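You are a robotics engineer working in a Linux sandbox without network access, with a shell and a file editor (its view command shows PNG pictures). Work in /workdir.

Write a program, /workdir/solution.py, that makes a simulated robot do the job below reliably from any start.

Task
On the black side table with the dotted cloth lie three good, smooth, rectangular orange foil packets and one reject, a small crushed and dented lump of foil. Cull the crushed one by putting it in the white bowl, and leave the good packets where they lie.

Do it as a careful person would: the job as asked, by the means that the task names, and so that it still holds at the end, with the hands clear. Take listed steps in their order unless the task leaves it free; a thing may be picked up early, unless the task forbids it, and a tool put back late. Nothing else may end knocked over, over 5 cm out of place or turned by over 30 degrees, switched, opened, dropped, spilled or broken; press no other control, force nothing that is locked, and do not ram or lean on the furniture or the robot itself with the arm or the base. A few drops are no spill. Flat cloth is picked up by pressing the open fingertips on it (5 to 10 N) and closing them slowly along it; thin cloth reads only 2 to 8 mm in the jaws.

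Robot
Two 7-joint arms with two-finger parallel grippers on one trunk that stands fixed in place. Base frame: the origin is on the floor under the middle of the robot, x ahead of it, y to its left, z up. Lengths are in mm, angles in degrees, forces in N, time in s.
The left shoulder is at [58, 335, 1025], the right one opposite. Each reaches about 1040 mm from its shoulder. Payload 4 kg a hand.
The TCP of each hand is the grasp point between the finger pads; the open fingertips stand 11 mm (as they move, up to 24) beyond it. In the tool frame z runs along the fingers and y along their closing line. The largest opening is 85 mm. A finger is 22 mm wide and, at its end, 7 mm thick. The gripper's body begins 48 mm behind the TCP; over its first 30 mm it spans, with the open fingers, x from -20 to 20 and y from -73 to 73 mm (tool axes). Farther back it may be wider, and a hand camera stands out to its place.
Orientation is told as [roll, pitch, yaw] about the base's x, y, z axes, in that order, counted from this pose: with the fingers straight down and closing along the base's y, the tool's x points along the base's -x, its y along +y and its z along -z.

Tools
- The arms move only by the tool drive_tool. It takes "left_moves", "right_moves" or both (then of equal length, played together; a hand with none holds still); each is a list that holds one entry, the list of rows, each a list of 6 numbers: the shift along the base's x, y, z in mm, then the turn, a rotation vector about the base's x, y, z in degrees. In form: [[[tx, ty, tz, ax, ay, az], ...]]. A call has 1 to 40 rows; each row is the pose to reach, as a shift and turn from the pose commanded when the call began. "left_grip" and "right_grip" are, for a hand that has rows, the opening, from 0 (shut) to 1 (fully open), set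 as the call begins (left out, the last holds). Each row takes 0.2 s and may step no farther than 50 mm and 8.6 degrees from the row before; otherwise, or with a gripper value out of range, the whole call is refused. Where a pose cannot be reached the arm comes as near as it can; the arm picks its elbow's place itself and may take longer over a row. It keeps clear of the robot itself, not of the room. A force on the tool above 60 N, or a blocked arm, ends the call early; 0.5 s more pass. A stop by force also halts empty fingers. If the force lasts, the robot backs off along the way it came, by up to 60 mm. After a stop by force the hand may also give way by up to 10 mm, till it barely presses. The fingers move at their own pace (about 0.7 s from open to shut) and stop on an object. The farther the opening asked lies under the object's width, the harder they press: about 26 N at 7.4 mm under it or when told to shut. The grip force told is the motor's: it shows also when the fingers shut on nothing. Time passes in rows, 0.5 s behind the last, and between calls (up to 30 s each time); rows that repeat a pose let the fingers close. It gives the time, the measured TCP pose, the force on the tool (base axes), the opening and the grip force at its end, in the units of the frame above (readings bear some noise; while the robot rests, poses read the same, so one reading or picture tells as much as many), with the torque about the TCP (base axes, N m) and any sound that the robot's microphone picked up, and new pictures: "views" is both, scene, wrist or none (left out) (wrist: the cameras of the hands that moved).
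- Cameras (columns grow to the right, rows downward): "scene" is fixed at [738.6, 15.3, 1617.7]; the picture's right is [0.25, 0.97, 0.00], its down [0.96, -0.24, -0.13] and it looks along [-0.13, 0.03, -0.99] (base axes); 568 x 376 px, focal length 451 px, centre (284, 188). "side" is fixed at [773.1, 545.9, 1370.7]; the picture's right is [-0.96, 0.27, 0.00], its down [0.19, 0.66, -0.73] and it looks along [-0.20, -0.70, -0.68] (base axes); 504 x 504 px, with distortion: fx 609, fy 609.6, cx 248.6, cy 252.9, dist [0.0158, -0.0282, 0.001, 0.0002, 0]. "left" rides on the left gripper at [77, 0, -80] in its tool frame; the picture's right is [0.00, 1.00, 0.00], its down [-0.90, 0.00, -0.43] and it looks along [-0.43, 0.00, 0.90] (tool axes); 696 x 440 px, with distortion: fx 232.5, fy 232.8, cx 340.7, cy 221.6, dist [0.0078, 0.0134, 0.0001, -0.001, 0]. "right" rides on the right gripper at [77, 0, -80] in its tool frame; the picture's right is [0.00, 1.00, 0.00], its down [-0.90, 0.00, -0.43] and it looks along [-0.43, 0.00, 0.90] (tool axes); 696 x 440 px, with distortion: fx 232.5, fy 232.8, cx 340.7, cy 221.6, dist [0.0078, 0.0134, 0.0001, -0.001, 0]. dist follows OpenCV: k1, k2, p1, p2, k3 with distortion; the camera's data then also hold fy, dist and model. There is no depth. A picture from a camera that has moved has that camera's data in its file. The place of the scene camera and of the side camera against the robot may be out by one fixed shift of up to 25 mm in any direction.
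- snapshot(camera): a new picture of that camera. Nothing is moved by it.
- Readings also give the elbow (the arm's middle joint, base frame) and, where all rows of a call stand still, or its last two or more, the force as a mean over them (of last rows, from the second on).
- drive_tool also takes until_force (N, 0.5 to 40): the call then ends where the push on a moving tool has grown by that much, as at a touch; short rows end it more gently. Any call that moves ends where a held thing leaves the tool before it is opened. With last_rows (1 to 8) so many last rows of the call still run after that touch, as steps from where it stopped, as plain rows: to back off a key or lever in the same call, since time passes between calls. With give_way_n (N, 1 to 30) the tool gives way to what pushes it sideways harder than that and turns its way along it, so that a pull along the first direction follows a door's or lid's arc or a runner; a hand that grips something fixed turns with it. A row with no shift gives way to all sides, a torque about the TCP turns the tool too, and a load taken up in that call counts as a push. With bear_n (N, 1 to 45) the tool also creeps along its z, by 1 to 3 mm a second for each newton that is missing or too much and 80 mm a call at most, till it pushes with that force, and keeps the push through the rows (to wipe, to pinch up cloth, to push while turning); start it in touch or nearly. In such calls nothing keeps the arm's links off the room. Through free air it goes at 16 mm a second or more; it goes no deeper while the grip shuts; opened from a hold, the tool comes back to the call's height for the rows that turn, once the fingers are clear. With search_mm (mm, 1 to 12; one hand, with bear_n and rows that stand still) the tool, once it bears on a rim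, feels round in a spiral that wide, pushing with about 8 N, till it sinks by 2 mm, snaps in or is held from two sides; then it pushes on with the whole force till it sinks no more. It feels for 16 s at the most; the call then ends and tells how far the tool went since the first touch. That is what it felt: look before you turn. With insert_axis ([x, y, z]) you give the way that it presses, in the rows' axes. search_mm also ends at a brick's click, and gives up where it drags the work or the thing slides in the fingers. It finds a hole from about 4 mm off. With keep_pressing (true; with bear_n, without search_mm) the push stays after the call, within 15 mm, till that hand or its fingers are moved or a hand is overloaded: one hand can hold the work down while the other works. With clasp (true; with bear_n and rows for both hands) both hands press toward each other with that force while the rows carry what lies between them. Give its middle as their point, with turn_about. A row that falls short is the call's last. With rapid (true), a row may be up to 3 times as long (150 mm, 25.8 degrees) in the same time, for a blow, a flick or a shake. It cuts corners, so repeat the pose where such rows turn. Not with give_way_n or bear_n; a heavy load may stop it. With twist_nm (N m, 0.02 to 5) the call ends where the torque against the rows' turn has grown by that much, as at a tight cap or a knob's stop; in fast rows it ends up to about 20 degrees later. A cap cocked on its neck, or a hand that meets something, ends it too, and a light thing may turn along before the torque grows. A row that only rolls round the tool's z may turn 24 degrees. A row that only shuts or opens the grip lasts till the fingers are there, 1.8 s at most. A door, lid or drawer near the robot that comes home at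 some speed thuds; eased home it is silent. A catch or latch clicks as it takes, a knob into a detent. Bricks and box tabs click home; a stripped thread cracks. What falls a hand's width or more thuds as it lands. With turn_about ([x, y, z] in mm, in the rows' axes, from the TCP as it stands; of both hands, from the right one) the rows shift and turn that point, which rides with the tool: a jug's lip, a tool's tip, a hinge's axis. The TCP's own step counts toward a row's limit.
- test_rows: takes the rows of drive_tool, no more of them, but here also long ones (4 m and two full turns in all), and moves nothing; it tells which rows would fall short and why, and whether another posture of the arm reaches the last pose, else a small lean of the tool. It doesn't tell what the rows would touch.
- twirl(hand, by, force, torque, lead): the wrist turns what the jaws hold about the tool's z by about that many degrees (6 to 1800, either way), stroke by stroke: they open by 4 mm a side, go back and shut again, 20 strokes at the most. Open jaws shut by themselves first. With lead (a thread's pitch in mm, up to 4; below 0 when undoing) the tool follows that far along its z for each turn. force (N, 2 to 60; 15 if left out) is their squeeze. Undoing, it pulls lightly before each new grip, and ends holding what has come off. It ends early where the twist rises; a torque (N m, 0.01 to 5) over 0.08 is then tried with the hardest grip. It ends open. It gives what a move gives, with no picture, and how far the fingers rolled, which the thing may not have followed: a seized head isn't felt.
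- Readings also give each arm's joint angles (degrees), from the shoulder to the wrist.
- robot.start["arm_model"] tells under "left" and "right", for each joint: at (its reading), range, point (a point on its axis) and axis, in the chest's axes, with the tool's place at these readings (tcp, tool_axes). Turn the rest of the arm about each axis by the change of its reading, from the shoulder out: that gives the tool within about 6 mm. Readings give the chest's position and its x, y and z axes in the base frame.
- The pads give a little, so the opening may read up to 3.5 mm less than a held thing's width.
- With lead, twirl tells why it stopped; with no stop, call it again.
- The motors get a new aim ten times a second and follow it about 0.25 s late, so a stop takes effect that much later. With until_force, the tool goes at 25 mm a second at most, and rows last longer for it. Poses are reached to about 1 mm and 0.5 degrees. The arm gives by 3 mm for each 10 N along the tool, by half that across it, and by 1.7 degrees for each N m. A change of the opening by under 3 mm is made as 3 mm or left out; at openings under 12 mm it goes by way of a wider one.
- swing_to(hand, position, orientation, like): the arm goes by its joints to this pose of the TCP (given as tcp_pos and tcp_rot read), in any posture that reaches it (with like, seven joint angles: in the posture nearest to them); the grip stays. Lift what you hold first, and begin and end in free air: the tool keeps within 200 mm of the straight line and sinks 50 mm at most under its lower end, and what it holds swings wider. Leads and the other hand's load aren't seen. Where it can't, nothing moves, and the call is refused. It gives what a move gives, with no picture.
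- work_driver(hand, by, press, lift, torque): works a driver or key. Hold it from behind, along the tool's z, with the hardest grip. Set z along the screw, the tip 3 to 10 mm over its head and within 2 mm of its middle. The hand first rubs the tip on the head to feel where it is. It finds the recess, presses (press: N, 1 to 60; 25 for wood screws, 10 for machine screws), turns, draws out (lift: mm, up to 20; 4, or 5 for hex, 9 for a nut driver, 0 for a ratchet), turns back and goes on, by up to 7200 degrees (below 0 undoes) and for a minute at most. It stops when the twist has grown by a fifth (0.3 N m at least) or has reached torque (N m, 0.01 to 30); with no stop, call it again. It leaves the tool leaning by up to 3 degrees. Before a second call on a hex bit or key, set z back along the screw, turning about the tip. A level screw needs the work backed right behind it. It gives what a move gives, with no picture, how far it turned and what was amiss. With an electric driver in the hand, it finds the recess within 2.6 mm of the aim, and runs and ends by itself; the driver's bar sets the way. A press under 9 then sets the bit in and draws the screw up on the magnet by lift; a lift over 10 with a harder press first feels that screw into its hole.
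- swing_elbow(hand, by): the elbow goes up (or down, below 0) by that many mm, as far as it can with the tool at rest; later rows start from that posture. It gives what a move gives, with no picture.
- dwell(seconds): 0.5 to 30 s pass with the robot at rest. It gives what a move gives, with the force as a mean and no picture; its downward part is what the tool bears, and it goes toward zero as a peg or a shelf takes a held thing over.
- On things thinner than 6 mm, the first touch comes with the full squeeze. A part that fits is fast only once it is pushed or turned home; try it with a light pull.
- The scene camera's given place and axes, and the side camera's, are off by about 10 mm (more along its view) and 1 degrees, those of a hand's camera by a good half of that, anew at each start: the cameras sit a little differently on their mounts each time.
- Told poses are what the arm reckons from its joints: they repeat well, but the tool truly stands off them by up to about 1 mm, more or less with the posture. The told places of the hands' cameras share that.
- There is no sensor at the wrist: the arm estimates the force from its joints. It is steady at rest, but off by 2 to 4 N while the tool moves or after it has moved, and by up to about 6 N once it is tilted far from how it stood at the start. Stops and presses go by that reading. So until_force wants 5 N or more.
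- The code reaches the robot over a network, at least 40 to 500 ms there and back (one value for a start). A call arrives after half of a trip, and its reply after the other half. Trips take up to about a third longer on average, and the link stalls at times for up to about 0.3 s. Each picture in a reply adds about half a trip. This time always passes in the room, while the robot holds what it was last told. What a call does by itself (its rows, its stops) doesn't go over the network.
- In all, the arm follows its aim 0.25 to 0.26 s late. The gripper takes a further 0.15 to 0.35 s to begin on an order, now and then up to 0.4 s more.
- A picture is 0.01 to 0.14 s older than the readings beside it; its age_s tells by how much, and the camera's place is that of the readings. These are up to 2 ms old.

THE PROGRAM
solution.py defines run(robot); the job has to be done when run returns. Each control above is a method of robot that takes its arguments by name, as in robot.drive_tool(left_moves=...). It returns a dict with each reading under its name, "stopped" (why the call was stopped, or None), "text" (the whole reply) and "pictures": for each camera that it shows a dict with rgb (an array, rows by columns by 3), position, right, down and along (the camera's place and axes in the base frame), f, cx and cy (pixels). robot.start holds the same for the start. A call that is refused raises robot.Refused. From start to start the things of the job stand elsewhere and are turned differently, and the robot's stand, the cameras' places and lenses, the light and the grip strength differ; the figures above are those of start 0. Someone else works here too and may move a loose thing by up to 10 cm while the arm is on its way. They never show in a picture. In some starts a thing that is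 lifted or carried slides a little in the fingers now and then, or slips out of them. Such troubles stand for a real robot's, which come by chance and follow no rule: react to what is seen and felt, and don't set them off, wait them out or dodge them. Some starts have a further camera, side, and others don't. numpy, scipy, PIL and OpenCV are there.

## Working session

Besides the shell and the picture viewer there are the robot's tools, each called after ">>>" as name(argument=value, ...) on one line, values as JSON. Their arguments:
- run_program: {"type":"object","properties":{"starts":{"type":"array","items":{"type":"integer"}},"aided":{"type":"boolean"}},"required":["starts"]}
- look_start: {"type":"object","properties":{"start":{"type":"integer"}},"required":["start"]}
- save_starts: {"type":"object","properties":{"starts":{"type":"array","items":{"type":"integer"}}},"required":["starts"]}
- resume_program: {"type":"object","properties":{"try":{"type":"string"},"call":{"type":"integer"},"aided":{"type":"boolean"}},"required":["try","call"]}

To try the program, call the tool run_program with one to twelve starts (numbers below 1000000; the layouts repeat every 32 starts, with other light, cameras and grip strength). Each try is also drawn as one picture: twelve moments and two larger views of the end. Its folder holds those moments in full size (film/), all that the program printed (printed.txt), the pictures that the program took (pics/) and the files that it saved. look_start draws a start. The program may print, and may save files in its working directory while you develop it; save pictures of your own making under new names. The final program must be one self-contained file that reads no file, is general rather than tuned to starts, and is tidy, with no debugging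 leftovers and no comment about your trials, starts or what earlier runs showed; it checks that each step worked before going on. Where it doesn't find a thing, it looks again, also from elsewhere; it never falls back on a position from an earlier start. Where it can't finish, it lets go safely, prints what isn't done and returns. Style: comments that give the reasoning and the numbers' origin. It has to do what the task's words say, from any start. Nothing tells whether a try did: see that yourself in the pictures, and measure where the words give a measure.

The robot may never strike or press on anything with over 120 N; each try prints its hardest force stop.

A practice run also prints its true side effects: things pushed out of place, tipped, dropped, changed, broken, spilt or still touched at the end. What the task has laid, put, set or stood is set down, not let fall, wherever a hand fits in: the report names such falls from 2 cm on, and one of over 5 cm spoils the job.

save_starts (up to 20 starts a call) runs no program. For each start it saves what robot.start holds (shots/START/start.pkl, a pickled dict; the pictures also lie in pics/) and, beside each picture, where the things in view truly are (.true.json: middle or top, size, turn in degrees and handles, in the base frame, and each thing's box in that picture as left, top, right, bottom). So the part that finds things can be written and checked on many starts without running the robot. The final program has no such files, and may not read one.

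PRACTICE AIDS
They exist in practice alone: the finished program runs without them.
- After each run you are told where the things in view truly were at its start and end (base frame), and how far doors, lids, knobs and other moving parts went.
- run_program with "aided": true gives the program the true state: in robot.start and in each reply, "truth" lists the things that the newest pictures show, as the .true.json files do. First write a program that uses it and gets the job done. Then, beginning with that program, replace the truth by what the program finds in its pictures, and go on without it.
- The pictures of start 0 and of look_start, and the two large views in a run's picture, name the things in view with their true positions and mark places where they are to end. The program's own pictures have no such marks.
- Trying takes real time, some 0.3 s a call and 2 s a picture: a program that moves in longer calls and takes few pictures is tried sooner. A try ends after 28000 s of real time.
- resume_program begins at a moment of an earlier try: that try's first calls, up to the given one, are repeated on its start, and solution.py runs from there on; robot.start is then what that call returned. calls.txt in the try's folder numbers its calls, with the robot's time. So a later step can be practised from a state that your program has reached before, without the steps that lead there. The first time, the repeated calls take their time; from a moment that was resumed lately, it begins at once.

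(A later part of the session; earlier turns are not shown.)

>>> run_program(starts=[300024,300025,300026,300027,300028,300029,300030,300031,300032,300033,300034])

```text
start 300024: the program ran to its end; ended at 125 s after 65 calls; force stops 0; side effects: none; picture: runs/054_start300024/film.png
truly, at the start (base frame, mm): crumpled foil wad middle [748.0, 267.0, 717.0], turned 16.0 degrees; rag bowl middle [890.0, -35.0, 736.0], turned -117.0 degrees
truly, at the end (base frame, mm): crumpled foil wad middle [890.0, -33.0, 725.0], turned -24.0 degrees; rag bowl middle [890.0, -35.0, 736.0], turned -117.0 degrees; gold foil packet middle [1000.0, 213.0, 713.0], turned -90.0 degrees
The crushed lump lies in the bowl.

start 300025: the program ran to its end; ended at 112 s after 62 calls; force stops 0; side effects: none; picture: runs/054_start300025/film.png
truly, at the start (base frame, mm): crumpled foil wad middle [704.0, 168.0, 717.0], turned -76.0 degrees; rag bowl middle [697.0, -31.0, 736.0], turned -165.0 degrees; gold foil packet middle [750.0, 382.0, 713.0], turned 0.0 degrees
truly, at the end (base frame, mm): crumpled foil wad middle [697.0, -30.0, 725.0], turned -32.0 degrees; rag bowl middle [697.0, -31.0, 736.0], turned -165.0 degrees; gold foil packet middle [950.0, 152.0, 713.0], turned -90.0 degrees
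The crushed lump lies in the bowl.

start 300026: the program ran to its end; ended at 121 s after 65 calls; force stops 0; side effects: none; picture: runs/054_start300026/film.png
truly, at the start (base frame, mm): crumpled foil wad middle [732.0, 119.0, 717.0], turned 145.0 degrees; rag bowl middle [955.0, -109.0, 736.0], turned -55.0 degrees
truly, at the end (base frame, mm): crumpled foil wad middle [971.0, -102.0, 733.0], turned -166.0 degrees; rag bowl middle [955.0, -109.0, 736.0], turned -55.0 degrees; gold foil packet middle [1108.0, 50.0, 713.0], turned -90.0 degrees
The crushed lump lies in the bowl.

start 300027: the program ran to its end; ended at 121 s after 70 calls; force stops 0; side effects: none; picture: runs/054_start300027/film.png
truly, at the start (base frame, mm): crumpled foil wad middle [757.0, 44.0, 717.0], turned 81.0 degrees; rag bowl middle [931.0, -102.0, 736.0], turned 167.0 degrees
truly, at the end (base frame, mm): crumpled foil wad middle [945.0, -94.0, 733.0], turned 13.0 degrees; rag bowl middle [931.0, -102.0, 736.0], turned 167.0 degrees; gold foil packet middle [1074.0, 50.0, 713.0], turned -90.0 degrees
The crushed lump lies in the bowl.

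start 300028: the program ran to its end; ended at 126 s after 65 calls; force stops 0; side effects: none; picture: runs/054_start300028/film.png
truly, at the start (base frame, mm): crumpled foil wad middle [792.0, 235.0, 717.0], turned 67.0 degrees; rag bowl middle [729.0, -51.0, 736.0], turned -136.0 degrees; gold foil packet middle [750.0, 375.0, 713.0], turned 0.0 degrees
truly, at the end (base frame, mm): crumpled foil wad middle [729.0, -50.0, 725.0], turned -30.0 degrees; rag bowl middle [729.0, -51.0, 736.0], turned -136.0 degrees; gold foil packet middle [950.0, 145.0, 713.0], turned -90.0 degrees
The crushed lump lies in the bowl.

start 300029: the program ran to its end; ended at 106 s after 56 calls; force stops 0; side effects: none; picture: runs/054_start300029/film.png
truly, at the start (base frame, mm): crumpled foil wad middle [829.0, 182.0, 717.0], turned 161.0 degrees; rag bowl middle [865.0, -92.0, 736.0], turned 13.0 degrees
truly, at the end (base frame, mm): crumpled foil wad middle [865.0, -97.0, 726.0], turned 151.0 degrees; rag bowl middle [865.0, -92.0, 736.0], turned 13.0 degrees; gold foil packet middle [1008.0, 100.0, 713.0], turned -90.0 degrees; gold foil packet middle [808.0, 330.0, 714.0], turned 0.0 degrees
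The crushed lump lies in the bowl.

start 300030: the program ran to its end; ended at 123 s after 62 calls; force stops 0; side effects: none; picture: runs/054_start300030/film.png
truly, at the start (base frame, mm): crumpled foil wad middle [859.0, -54.0, 717.0], turned 5.0 degrees; rag bowl middle [742.0, -180.0, 736.0], turned 179.0 degrees; gold foil packet middle [750.0, 156.0, 713.0], turned 0.0 degrees
truly, at the end (base frame, mm): crumpled foil wad middle [741.0, -179.0, 725.0], turned 9.0 degrees; rag bowl middle [742.0, -180.0, 736.0], turned 179.0 degrees; gold foil packet middle [950.0, -74.0, 713.0], turned -90.0 degrees; gold foil packet middle [750.0, 156.0, 713.0], turned 0.0 degrees
The crushed lump lies in the bowl.

start 300031: the program ran to its end; ended at 108 s after 52 calls; force stops 0; side effects: none; picture: runs/054_start300031/film.png
truly, at the start (base frame, mm): crumpled foil wad middle [788.0, 85.0, 717.0], turned -158.0 degrees; rag bowl middle [864.0, -99.0, 736.0], turned -71.0 degrees
truly, at the end (base frame, mm): crumpled foil wad middle [865.0, -100.0, 725.0], turned -165.0 degrees; rag bowl middle [864.0, -99.0, 736.0], turned -71.0 degrees; gold foil packet middle [1000.0, 98.0, 713.0], turned -90.0 degrees
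The crushed lump lies in the bowl.

start 300032: the program ran to its end; ended at 110 s after 62 calls; force stops 0; side effects: none; picture: runs/054_start300032/film.png
truly, at the start (base frame, mm): crumpled foil wad middle [813.0, 161.0, 717.0], turned 173.0 degrees; rag bowl middle [768.0, -61.0, 736.0], turned 125.0 degrees
truly, at the end (base frame, mm): crumpled foil wad middle [768.0, -63.0, 725.0], turned 154.0 degrees; rag bowl middle [768.0, -61.0, 736.0], turned 125.0 degrees; gold foil packet middle [1000.0, 139.0, 713.0], turned -90.0 degrees
The crushed lump lies in the bowl.

start 300033: the program ran to its end; ended at 123 s after 63 calls; force stops 0; side effects: none; picture: runs/054_start300033/film.png
truly, at the start (base frame, mm): crumpled foil wad middle [887.0, -38.0, 717.0], turned 95.0 degrees; rag bowl middle [746.0, -220.0, 736.0], turned 49.0 degrees
truly, at the end (base frame, mm): crumpled foil wad middle [745.0, -221.0, 725.0], turned 116.0 degrees; rag bowl middle [746.0, -220.0, 736.0], turned 49.0 degrees; gold foil packet middle [1000.0, -60.0, 713.0], turned -90.0 degrees; gold foil packet middle [800.0, 170.0, 713.0], turned 0.0 degrees
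The crushed lump lies in the bowl.

start 300034: the program ran to its end; ended at 125 s after 62 calls; force stops 0; side effects: none; picture: runs/054_start300034/film.png
truly, at the start (base frame, mm): crumpled foil wad middle [849.0, 114.0, 717.0], turned 122.0 degrees; rag bowl middle [842.0, -66.0, 736.0], turned 106.0 degrees
truly, at the end (base frame, mm): crumpled foil wad middle [850.0, -71.0, 730.0], turned 133.0 degrees; rag bowl middle [842.0, -66.0, 736.0], turned 106.0 degrees; gold foil packet middle [1094.0, 50.0, 713.0], turned -90.0 degrees; gold foil packet middle [894.0, 280.0, 713.0], turned 0.0 degrees
The crushed lump lies in the bowl.
```

```bash
cd /workdir && grep -n -i -E 'DEV|truth|fault inj|open\(' solution.py
```

```text
894:    def lower_and_open(self, plan):
915:            if in_place and self.lower_and_open(plan):
932:        if not self.lower_and_open(plan):
```

View /workdir/runs/054_start300026/film.png

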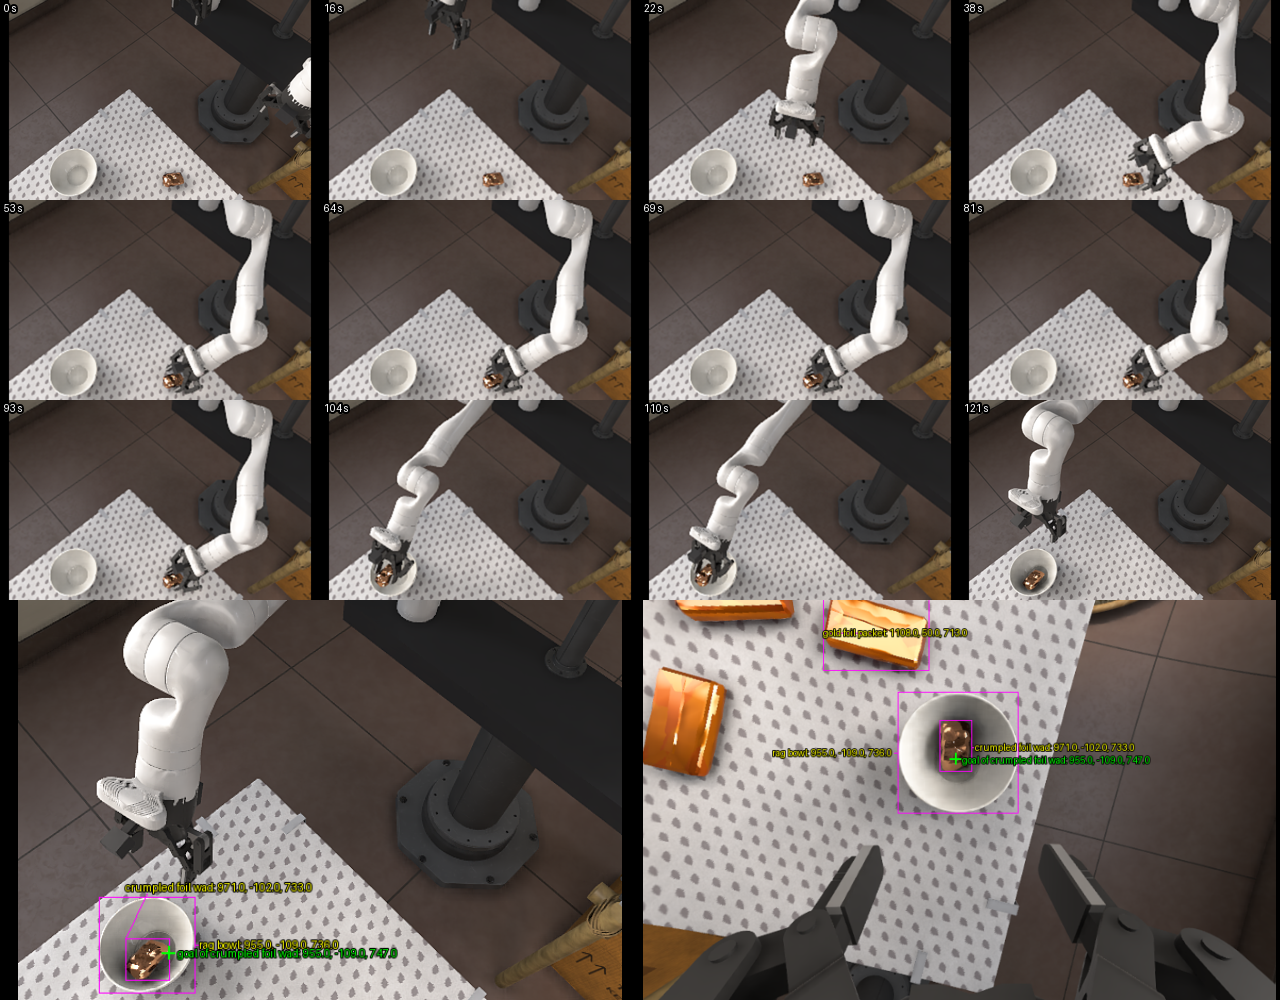

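>>> run_program(starts=[300035,300036,300037,300038,300039,300040,300041,300042,300043,300044,300045])

```text
start 300035: the program ran to its end; ended at 118 s after 65 calls; force stops 0; side effects: none; picture: runs/055_start300035/film.png
truly, at the start (base frame, mm): crumpled foil wad middle [860.0, 113.0, 717.0], turned -16.0 degrees; rag bowl middle [940.0, -48.0, 736.0], turned 113.0 degrees
truly, at the end (base frame, mm): crumpled foil wad middle [940.0, -47.0, 725.0], turned -31.0 degrees; rag bowl middle [940.0, -48.0, 736.0], turned 113.0 degrees; gold foil packet middle [1019.0, 230.0, 713.0], turned 0.0 degrees
The crushed lump lies in the bowl.

start 300036: the program ran to its end; ended at 117 s after 62 calls; force stops 0; side effects: none; picture: runs/055_start300036/film.png
truly, at the start (base frame, mm): crumpled foil wad middle [854.0, 103.0, 717.0], turned 0.0 degrees; rag bowl middle [865.0, -147.0, 736.0], turned 179.0 degrees
truly, at the end (base frame, mm): crumpled foil wad middle [864.0, -146.0, 725.0], turned 12.0 degrees; rag bowl middle [865.0, -147.0, 736.0], turned 179.0 degrees; gold foil packet middle [1084.0, 50.0, 713.0], turned -90.0 degrees
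The crushed lump lies in the bowl.

start 300037: the program ran to its end; ended at 121 s after 65 calls; force stops 0; side effects: none; picture: runs/055_start300037/film.png
truly, at the start (base frame, mm): crumpled foil wad middle [825.0, 179.0, 717.0], turned 126.0 degrees; rag bowl middle [944.0, -50.0, 736.0], turned -15.0 degrees
truly, at the end (base frame, mm): crumpled foil wad middle [952.0, -56.0, 729.0], turned 156.0 degrees; rag bowl middle [944.0, -50.0, 736.0], turned -15.0 degrees; gold foil packet middle [1105.0, 50.0, 713.0], turned -90.0 degrees; gold foil packet middle [905.0, 280.0, 713.0], turned 0.0 degrees; gold foil packet middle [1105.0, 250.0, 713.0], turned -70.0 degrees
The crushed lump lies in the bowl.

start 300038: the program ran to its end; ended at 145 s after 63 calls; force stops 0; side effects: none; picture: runs/055_start300038/film.png
truly, at the start (base frame, mm): crumpled foil wad middle [689.0, 296.0, 717.0], turned 174.0 degrees; rag bowl middle [866.0, -31.0, 736.0], turned -119.0 degrees
truly, at the end (base frame, mm): crumpled foil wad middle [877.0, -36.0, 731.0], turned 155.0 degrees; rag bowl middle [866.0, -31.0, 736.0], turned -119.0 degrees; gold foil packet middle [950.0, 160.0, 713.0], turned -90.0 degrees; gold foil packet middle [950.0, 360.0, 713.0], turned -70.0 degrees
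The crushed lump lies in the bowl.

start 300039: the program ran to its end; ended at 116 s after 57 calls; force stops 0; side effects: none; picture: runs/055_start300039/film.png
truly, at the start (base frame, mm): crumpled foil wad middle [777.0, 262.0, 717.0], turned -157.0 degrees; rag bowl middle [777.0, -56.0, 736.0], turned 141.0 degrees
truly, at the end (base frame, mm): crumpled foil wad middle [777.0, -58.0, 725.0], turned 151.0 degrees; rag bowl middle [777.0, -56.0, 736.0], turned 141.0 degrees; gold foil packet middle [950.0, 139.0, 713.0], turned -90.0 degrees
The crushed lump lies in the bowl.

start 300040: the program ran to its end; ended at 117 s after 60 calls; force stops 0; side effects: none; picture: runs/055_start300040/film.png
truly, at the start (base frame, mm): crumpled foil wad middle [919.0, 185.0, 717.0], turned -32.0 degrees; rag bowl middle [898.0, -4.0, 736.0], turned -14.0 degrees
truly, at the end (base frame, mm): crumpled foil wad middle [898.0, -2.0, 725.0], turned -23.0 degrees; rag bowl middle [898.0, -4.0, 736.0], turned -14.0 degrees; gold foil packet middle [927.0, 280.0, 713.0], turned 0.0 degrees; gold foil packet middle [1127.0, 50.0, 713.0], turned -90.0 degrees; gold foil packet middle [1127.0, 250.0, 713.0], turned -70.0 degrees
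The crushed lump lies in the bowl.

start 300041: the program ran to its end; ended at 118 s after 61 calls; force stops 0; side effects: none; picture: runs/055_start300041/film.png
truly, at the start (base frame, mm): crumpled foil wad middle [766.0, 158.0, 717.0], turned -113.0 degrees; rag bowl middle [934.0, -156.0, 736.0], turned 75.0 degrees; gold foil packet middle [761.0, 280.0, 714.0], turned 0.0 degrees
truly, at the end (base frame, mm): crumpled foil wad middle [937.0, -159.0, 726.0], turned -167.0 degrees; rag bowl middle [934.0, -156.0, 736.0], turned 75.0 degrees; gold foil packet middle [961.0, 50.0, 713.0], turned -90.0 degrees; gold foil packet middle [761.0, 280.0, 714.0], turned 0.0 degrees
The crushed lump lies in the bowl.

start 300042: the program ran to its end; ended at 132 s after 67 calls; force stops 0; side effects: none; picture: runs/055_start300042/film.png
truly, at the start (base frame, mm): crumpled foil wad middle [714.0, 209.0, 717.0], turned 83.0 degrees; rag bowl middle [881.0, -36.0, 736.0], turned -103.0 degrees
truly, at the end (base frame, mm): crumpled foil wad middle [880.0, -35.0, 725.0], turned 21.0 degrees; rag bowl middle [881.0, -36.0, 736.0], turned -103.0 degrees; gold foil packet middle [1000.0, 157.0, 713.0], turned -90.0 degrees
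The crushed lump lies in the bowl.

start 300043: the program ran to its end; ended at 114 s after 58 calls; force stops 0; side effects: none; picture: runs/055_start300043/film.png
truly, at the start (base frame, mm): crumpled foil wad middle [796.0, 261.0, 717.0], turned 75.0 degrees; rag bowl middle [815.0, -25.0, 736.0], turned 109.0 degrees; gold foil packet middle [750.0, 396.0, 713.0], turned 0.0 degrees
truly, at the end (base frame, mm): crumpled foil wad middle [815.0, -23.0, 725.0], turned -23.0 degrees; rag bowl middle [815.0, -25.0, 736.0], turned 109.0 degrees; gold foil packet middle [950.0, 166.0, 713.0], turned -90.0 degrees
The crushed lump lies in the bowl.

start 300044: the program ran to its end; ended at 119 s after 63 calls; force stops 0; side effects: none; picture: runs/055_start300044/film.png
truly, at the start (base frame, mm): crumpled foil wad middle [695.0, 274.0, 717.0], turned -102.0 degrees; rag bowl middle [831.0, -54.0, 736.0], turned -26.0 degrees; gold foil packet middle [750.0, 405.0, 714.0], turned 0.0 degrees
truly, at the end (base frame, mm): crumpled foil wad middle [838.0, -61.0, 729.0], turned 152.0 degrees; rag bowl middle [831.0, -54.0, 736.0], turned -26.0 degrees; gold foil packet middle [950.0, 185.0, 713.0], turned -90.0 degrees
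The crushed lump lies in the bowl.

start 300045: the program ran to its end; ended at 115 s after 58 calls; force stops 0; side effects: none; picture: runs/055_start300045/film.png
truly, at the start (base frame, mm): crumpled foil wad middle [827.0, 211.0, 717.0], turned -40.0 degrees; rag bowl middle [828.0, -122.0, 736.0], turned 7.0 degrees
truly, at the end (base frame, mm): crumpled foil wad middle [828.0, -121.0, 725.0], turned -31.0 degrees; rag bowl middle [828.0, -122.0, 736.0], turned 7.0 degrees; gold foil packet middle [1052.0, 100.0, 713.0], turned -90.0 degrees
The crushed lump lies in the bowl.
```

>>> run_program(starts=[300046,300047,300048,300049,300050,300051,300052,300053,300118,300055])

```text
start 300046: the program ran to its end; ended at 113 s after 62 calls; force stops 0; side effects: none; picture: runs/056_start300046/film.png
truly, at the start (base frame, mm): crumpled foil wad middle [798.0, 50.0, 717.0], turned -175.0 degrees; rag bowl middle [701.0, -172.0, 736.0], turned 159.0 degrees; gold foil packet middle [750.0, 188.0, 713.0], turned 0.0 degrees
truly, at the end (base frame, mm): crumpled foil wad middle [702.0, -173.0, 725.0], turned -167.0 degrees; rag bowl middle [701.0, -172.0, 736.0], turned 159.0 degrees; gold foil packet middle [950.0, -42.0, 713.0], turned -90.0 degrees; gold foil packet middle [750.0, 188.0, 713.0], turned 0.0 degrees
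The crushed lump lies in the bowl.

start 300047: the program ran to its end; ended at 112 s after 59 calls; force stops 0; side effects: none; picture: runs/056_start300047/film.png
truly, at the start (base frame, mm): crumpled foil wad middle [837.0, 322.0, 717.0], turned 12.0 degrees; rag bowl middle [827.0, 10.0, 736.0], turned -70.0 degrees; gold foil packet middle [800.0, 452.0, 714.0], turned 0.0 degrees
truly, at the end (base frame, mm): crumpled foil wad middle [827.0, 11.0, 725.0], turned -24.0 degrees; rag bowl middle [827.0, 10.0, 736.0], turned -70.0 degrees; gold foil packet middle [1000.0, 222.0, 713.0], turned -90.0 degrees
The crushed lump lies in the bowl.

start 300048: the program ran to its end; ended at 136 s after 67 calls; force stops 0; side effects: none; picture: runs/056_start300048/film.png
truly, at the start (base frame, mm): crumpled foil wad middle [722.0, 162.0, 717.0], turned 78.0 degrees; rag bowl middle [806.0, -75.0, 736.0], turned -130.0 degrees
truly, at the end (base frame, mm): crumpled foil wad middle [804.0, -74.0, 725.0], turned 20.0 degrees; rag bowl middle [806.0, -75.0, 736.0], turned -130.0 degrees; gold foil packet middle [1000.0, 133.0, 713.0], turned -90.0 degrees
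The crushed lump lies in the bowl.

start 300049: the program ran to its end; ended at 113 s after 57 calls; force stops 0; side effects: none; picture: runs/056_start300049/film.png
truly, at the start (base frame, mm): crumpled foil wad middle [843.0, 277.0, 717.0], turned 179.0 degrees; rag bowl middle [740.0, 24.0, 736.0], turned -139.0 degrees; gold foil packet middle [809.0, 369.0, 714.0], turned 0.0 degrees
truly, at the end (base frame, mm): crumpled foil wad middle [740.0, 23.0, 725.0], turned 155.0 degrees; rag bowl middle [740.0, 24.0, 736.0], turned -139.0 degrees; gold foil packet middle [1000.0, 144.0, 713.0], turned -90.0 degrees; gold foil packet middle [809.0, 369.0, 714.0], turned 0.0 degrees
The crushed lump lies in the bowl.

start 300050: the program ran to its end; ended at 125 s after 61 calls; force stops 0; side effects: none; picture: runs/056_start300050/film.png
truly, at the start (base frame, mm): crumpled foil wad middle [838.0, 185.0, 717.0], turned 105.0 degrees; rag bowl middle [842.0, -175.0, 736.0], turned 155.0 degrees; gold foil packet middle [804.0, 280.0, 713.0], turned 0.0 degrees
truly, at the end (base frame, mm): crumpled foil wad middle [850.0, -182.0, 730.0], turned 148.0 degrees; rag bowl middle [842.0, -175.0, 736.0], turned 155.0 degrees; gold foil packet middle [1004.0, 50.0, 713.0], turned -90.0 degrees
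The crushed lump lies in the bowl.

start 300051: the program ran to its end; ended at 132 s after 67 calls; force stops 0; side effects: none; picture: runs/056_start300051/film.png
truly, at the start (base frame, mm): crumpled foil wad middle [841.0, 34.0, 717.0], turned 39.0 degrees; rag bowl middle [906.0, -148.0, 736.0], turned -14.0 degrees
truly, at the end (base frame, mm): crumpled foil wad middle [905.0, -147.0, 725.0], turned 12.0 degrees; rag bowl middle [906.0, -148.0, 736.0], turned -14.0 degrees; gold foil packet middle [1013.0, 50.0, 713.0], turned -90.0 degrees
The crushed lump lies in the bowl.

start 300052: the program ran to its end; ended at 117 s after 67 calls; force stops 0; side effects: none; picture: runs/056_start300052/film.png
truly, at the start (base frame, mm): crumpled foil wad middle [745.0, -110.0, 717.0], turned -90.0 degrees; rag bowl middle [930.0, -143.0, 736.0], turned -156.0 degrees
truly, at the end (base frame, mm): crumpled foil wad middle [941.0, -140.0, 731.0], turned -168.0 degrees; rag bowl middle [930.0, -143.0, 736.0], turned -156.0 degrees; gold foil packet middle [961.0, 50.0, 713.0], turned -90.0 degrees; gold foil packet middle [761.0, 280.0, 714.0], turned 0.0 degrees
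The crushed lump lies in the bowl.

start 300053: the program ran to its end; ended at 116 s after 62 calls; force stops 0; side effects: none; picture: runs/056_start300053/film.png
truly, at the start (base frame, mm): crumpled foil wad middle [736.0, 347.0, 717.0], turned 86.0 degrees; rag bowl middle [889.0, -4.0, 736.0], turned 151.0 degrees; gold foil packet middle [800.0, 439.0, 713.0], turned 0.0 degrees
truly, at the end (base frame, mm): crumpled foil wad middle [897.0, -7.0, 730.0], turned -23.0 degrees; rag bowl middle [889.0, -4.0, 736.0], turned 151.0 degrees; gold foil packet middle [1000.0, 209.0, 713.0], turned -90.0 degrees
The crushed lump lies in the bowl.

start 300118: the program ran to its end; ended at 110 s after 62 calls; force stops 0; side effects: none; picture: runs/056_start300118/film.png
truly, at the start (base frame, mm): crumpled foil wad middle [923.0, 89.0, 717.0], turned -159.0 degrees; rag bowl middle [799.0, -118.0, 736.0], turned -18.0 degrees
truly, at the end (base frame, mm): crumpled foil wad middle [799.0, -119.0, 725.0], turned 148.0 degrees; rag bowl middle [799.0, -118.0, 736.0], turned -18.0 degrees; gold foil packet middle [1050.0, -2.0, 713.0], turned -90.0 degrees; gold foil packet middle [850.0, 228.0, 713.0], turned 0.0 degrees
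The crushed lump lies in the bowl.

start 300055: the program ran to its end; ended at 113 s after 61 calls; force stops 0; side effects: none; picture: runs/056_start300055/film.png
truly, at the start (base frame, mm): crumpled foil wad middle [898.0, 160.0, 717.0], turned 178.0 degrees; rag bowl middle [850.0, -117.0, 736.0], turned -144.0 degrees
truly, at the end (base frame, mm): crumpled foil wad middle [864.0, -122.0, 732.0], turned 149.0 degrees; rag bowl middle [850.0, -117.0, 736.0], turned -144.0 degrees; gold foil packet middle [1130.0, 50.0, 713.0], turned -90.0 degrees; gold foil packet middle [930.0, 280.0, 713.0], turned 0.0 degrees
The crushed lump lies in the bowl.
```

```bash
cd /workdir && md5sum solution.py final_v2.py runs/056_start300055/solution.py && python - <<'EOF'
import glob, cv2, numpy as np
fs=sorted(glob.glob('runs/05[456]_*/film.png')); print(len(fs))
t=[]
for f in fs:
    im=cv2.imread(f)[600:,:640]; im=cv2.resize(im,(320,200),interpolation=cv2.INTER_AREA)
    cv2.putText(im,f.split('start')[1][:6],(10,18),0,.5,(255,255,255),1); t.append(im)
t+=[t[0]*0]*(-len(t)%6)
cv2.imwrite('dev/ends.png',np.vstack([np.hstack(t[i:i+6]) for i in range(0,len(t),6)]))
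EOF
```

```text
32b25a719f0eaebdcb02cd7ba01d9274  solution.py
32b25a719f0eaebdcb02cd7ba01d9274  final_v2.py
32b25a719f0eaebdcb02cd7ba01d9274  runs/056_start300055/solution.py
32
```

View /workdir/dev/ends.png

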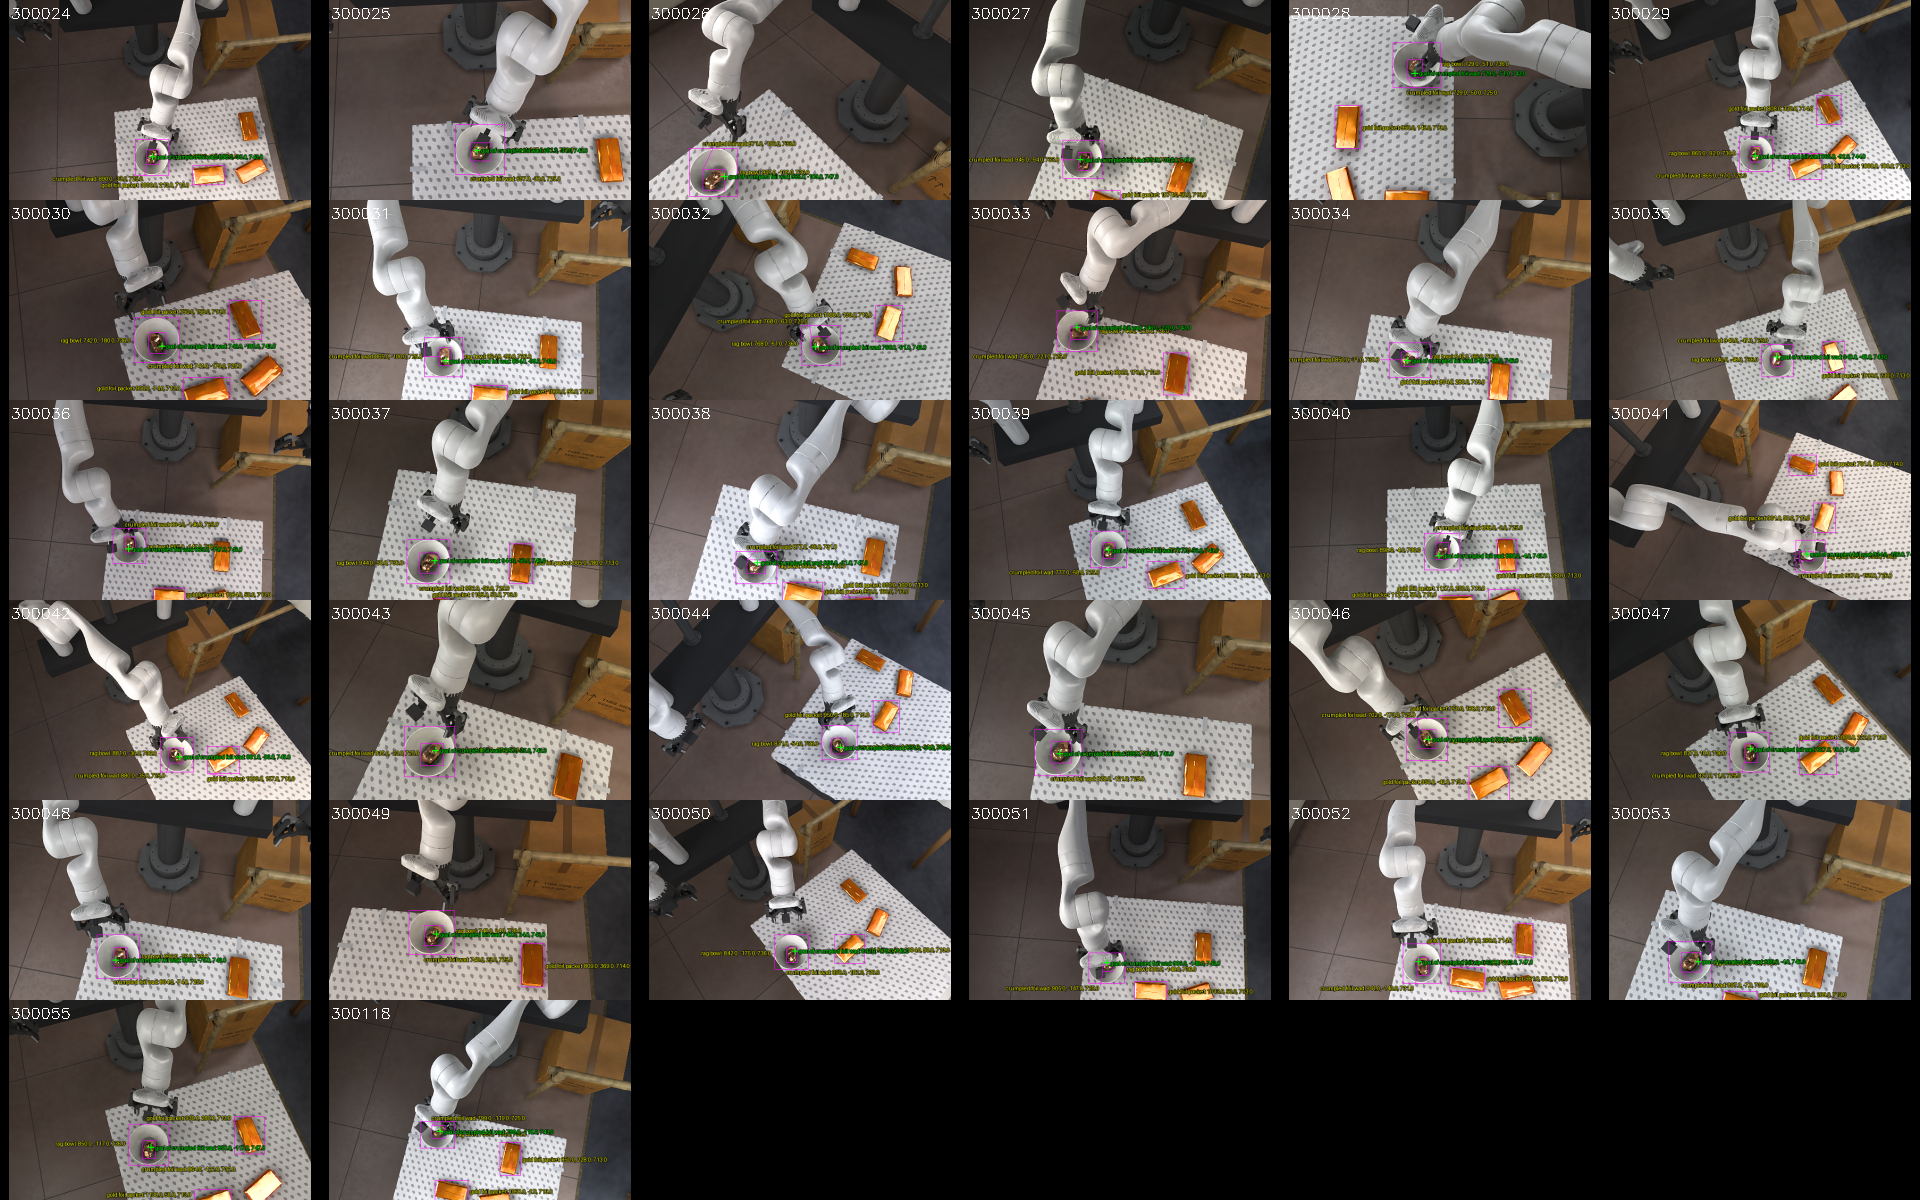

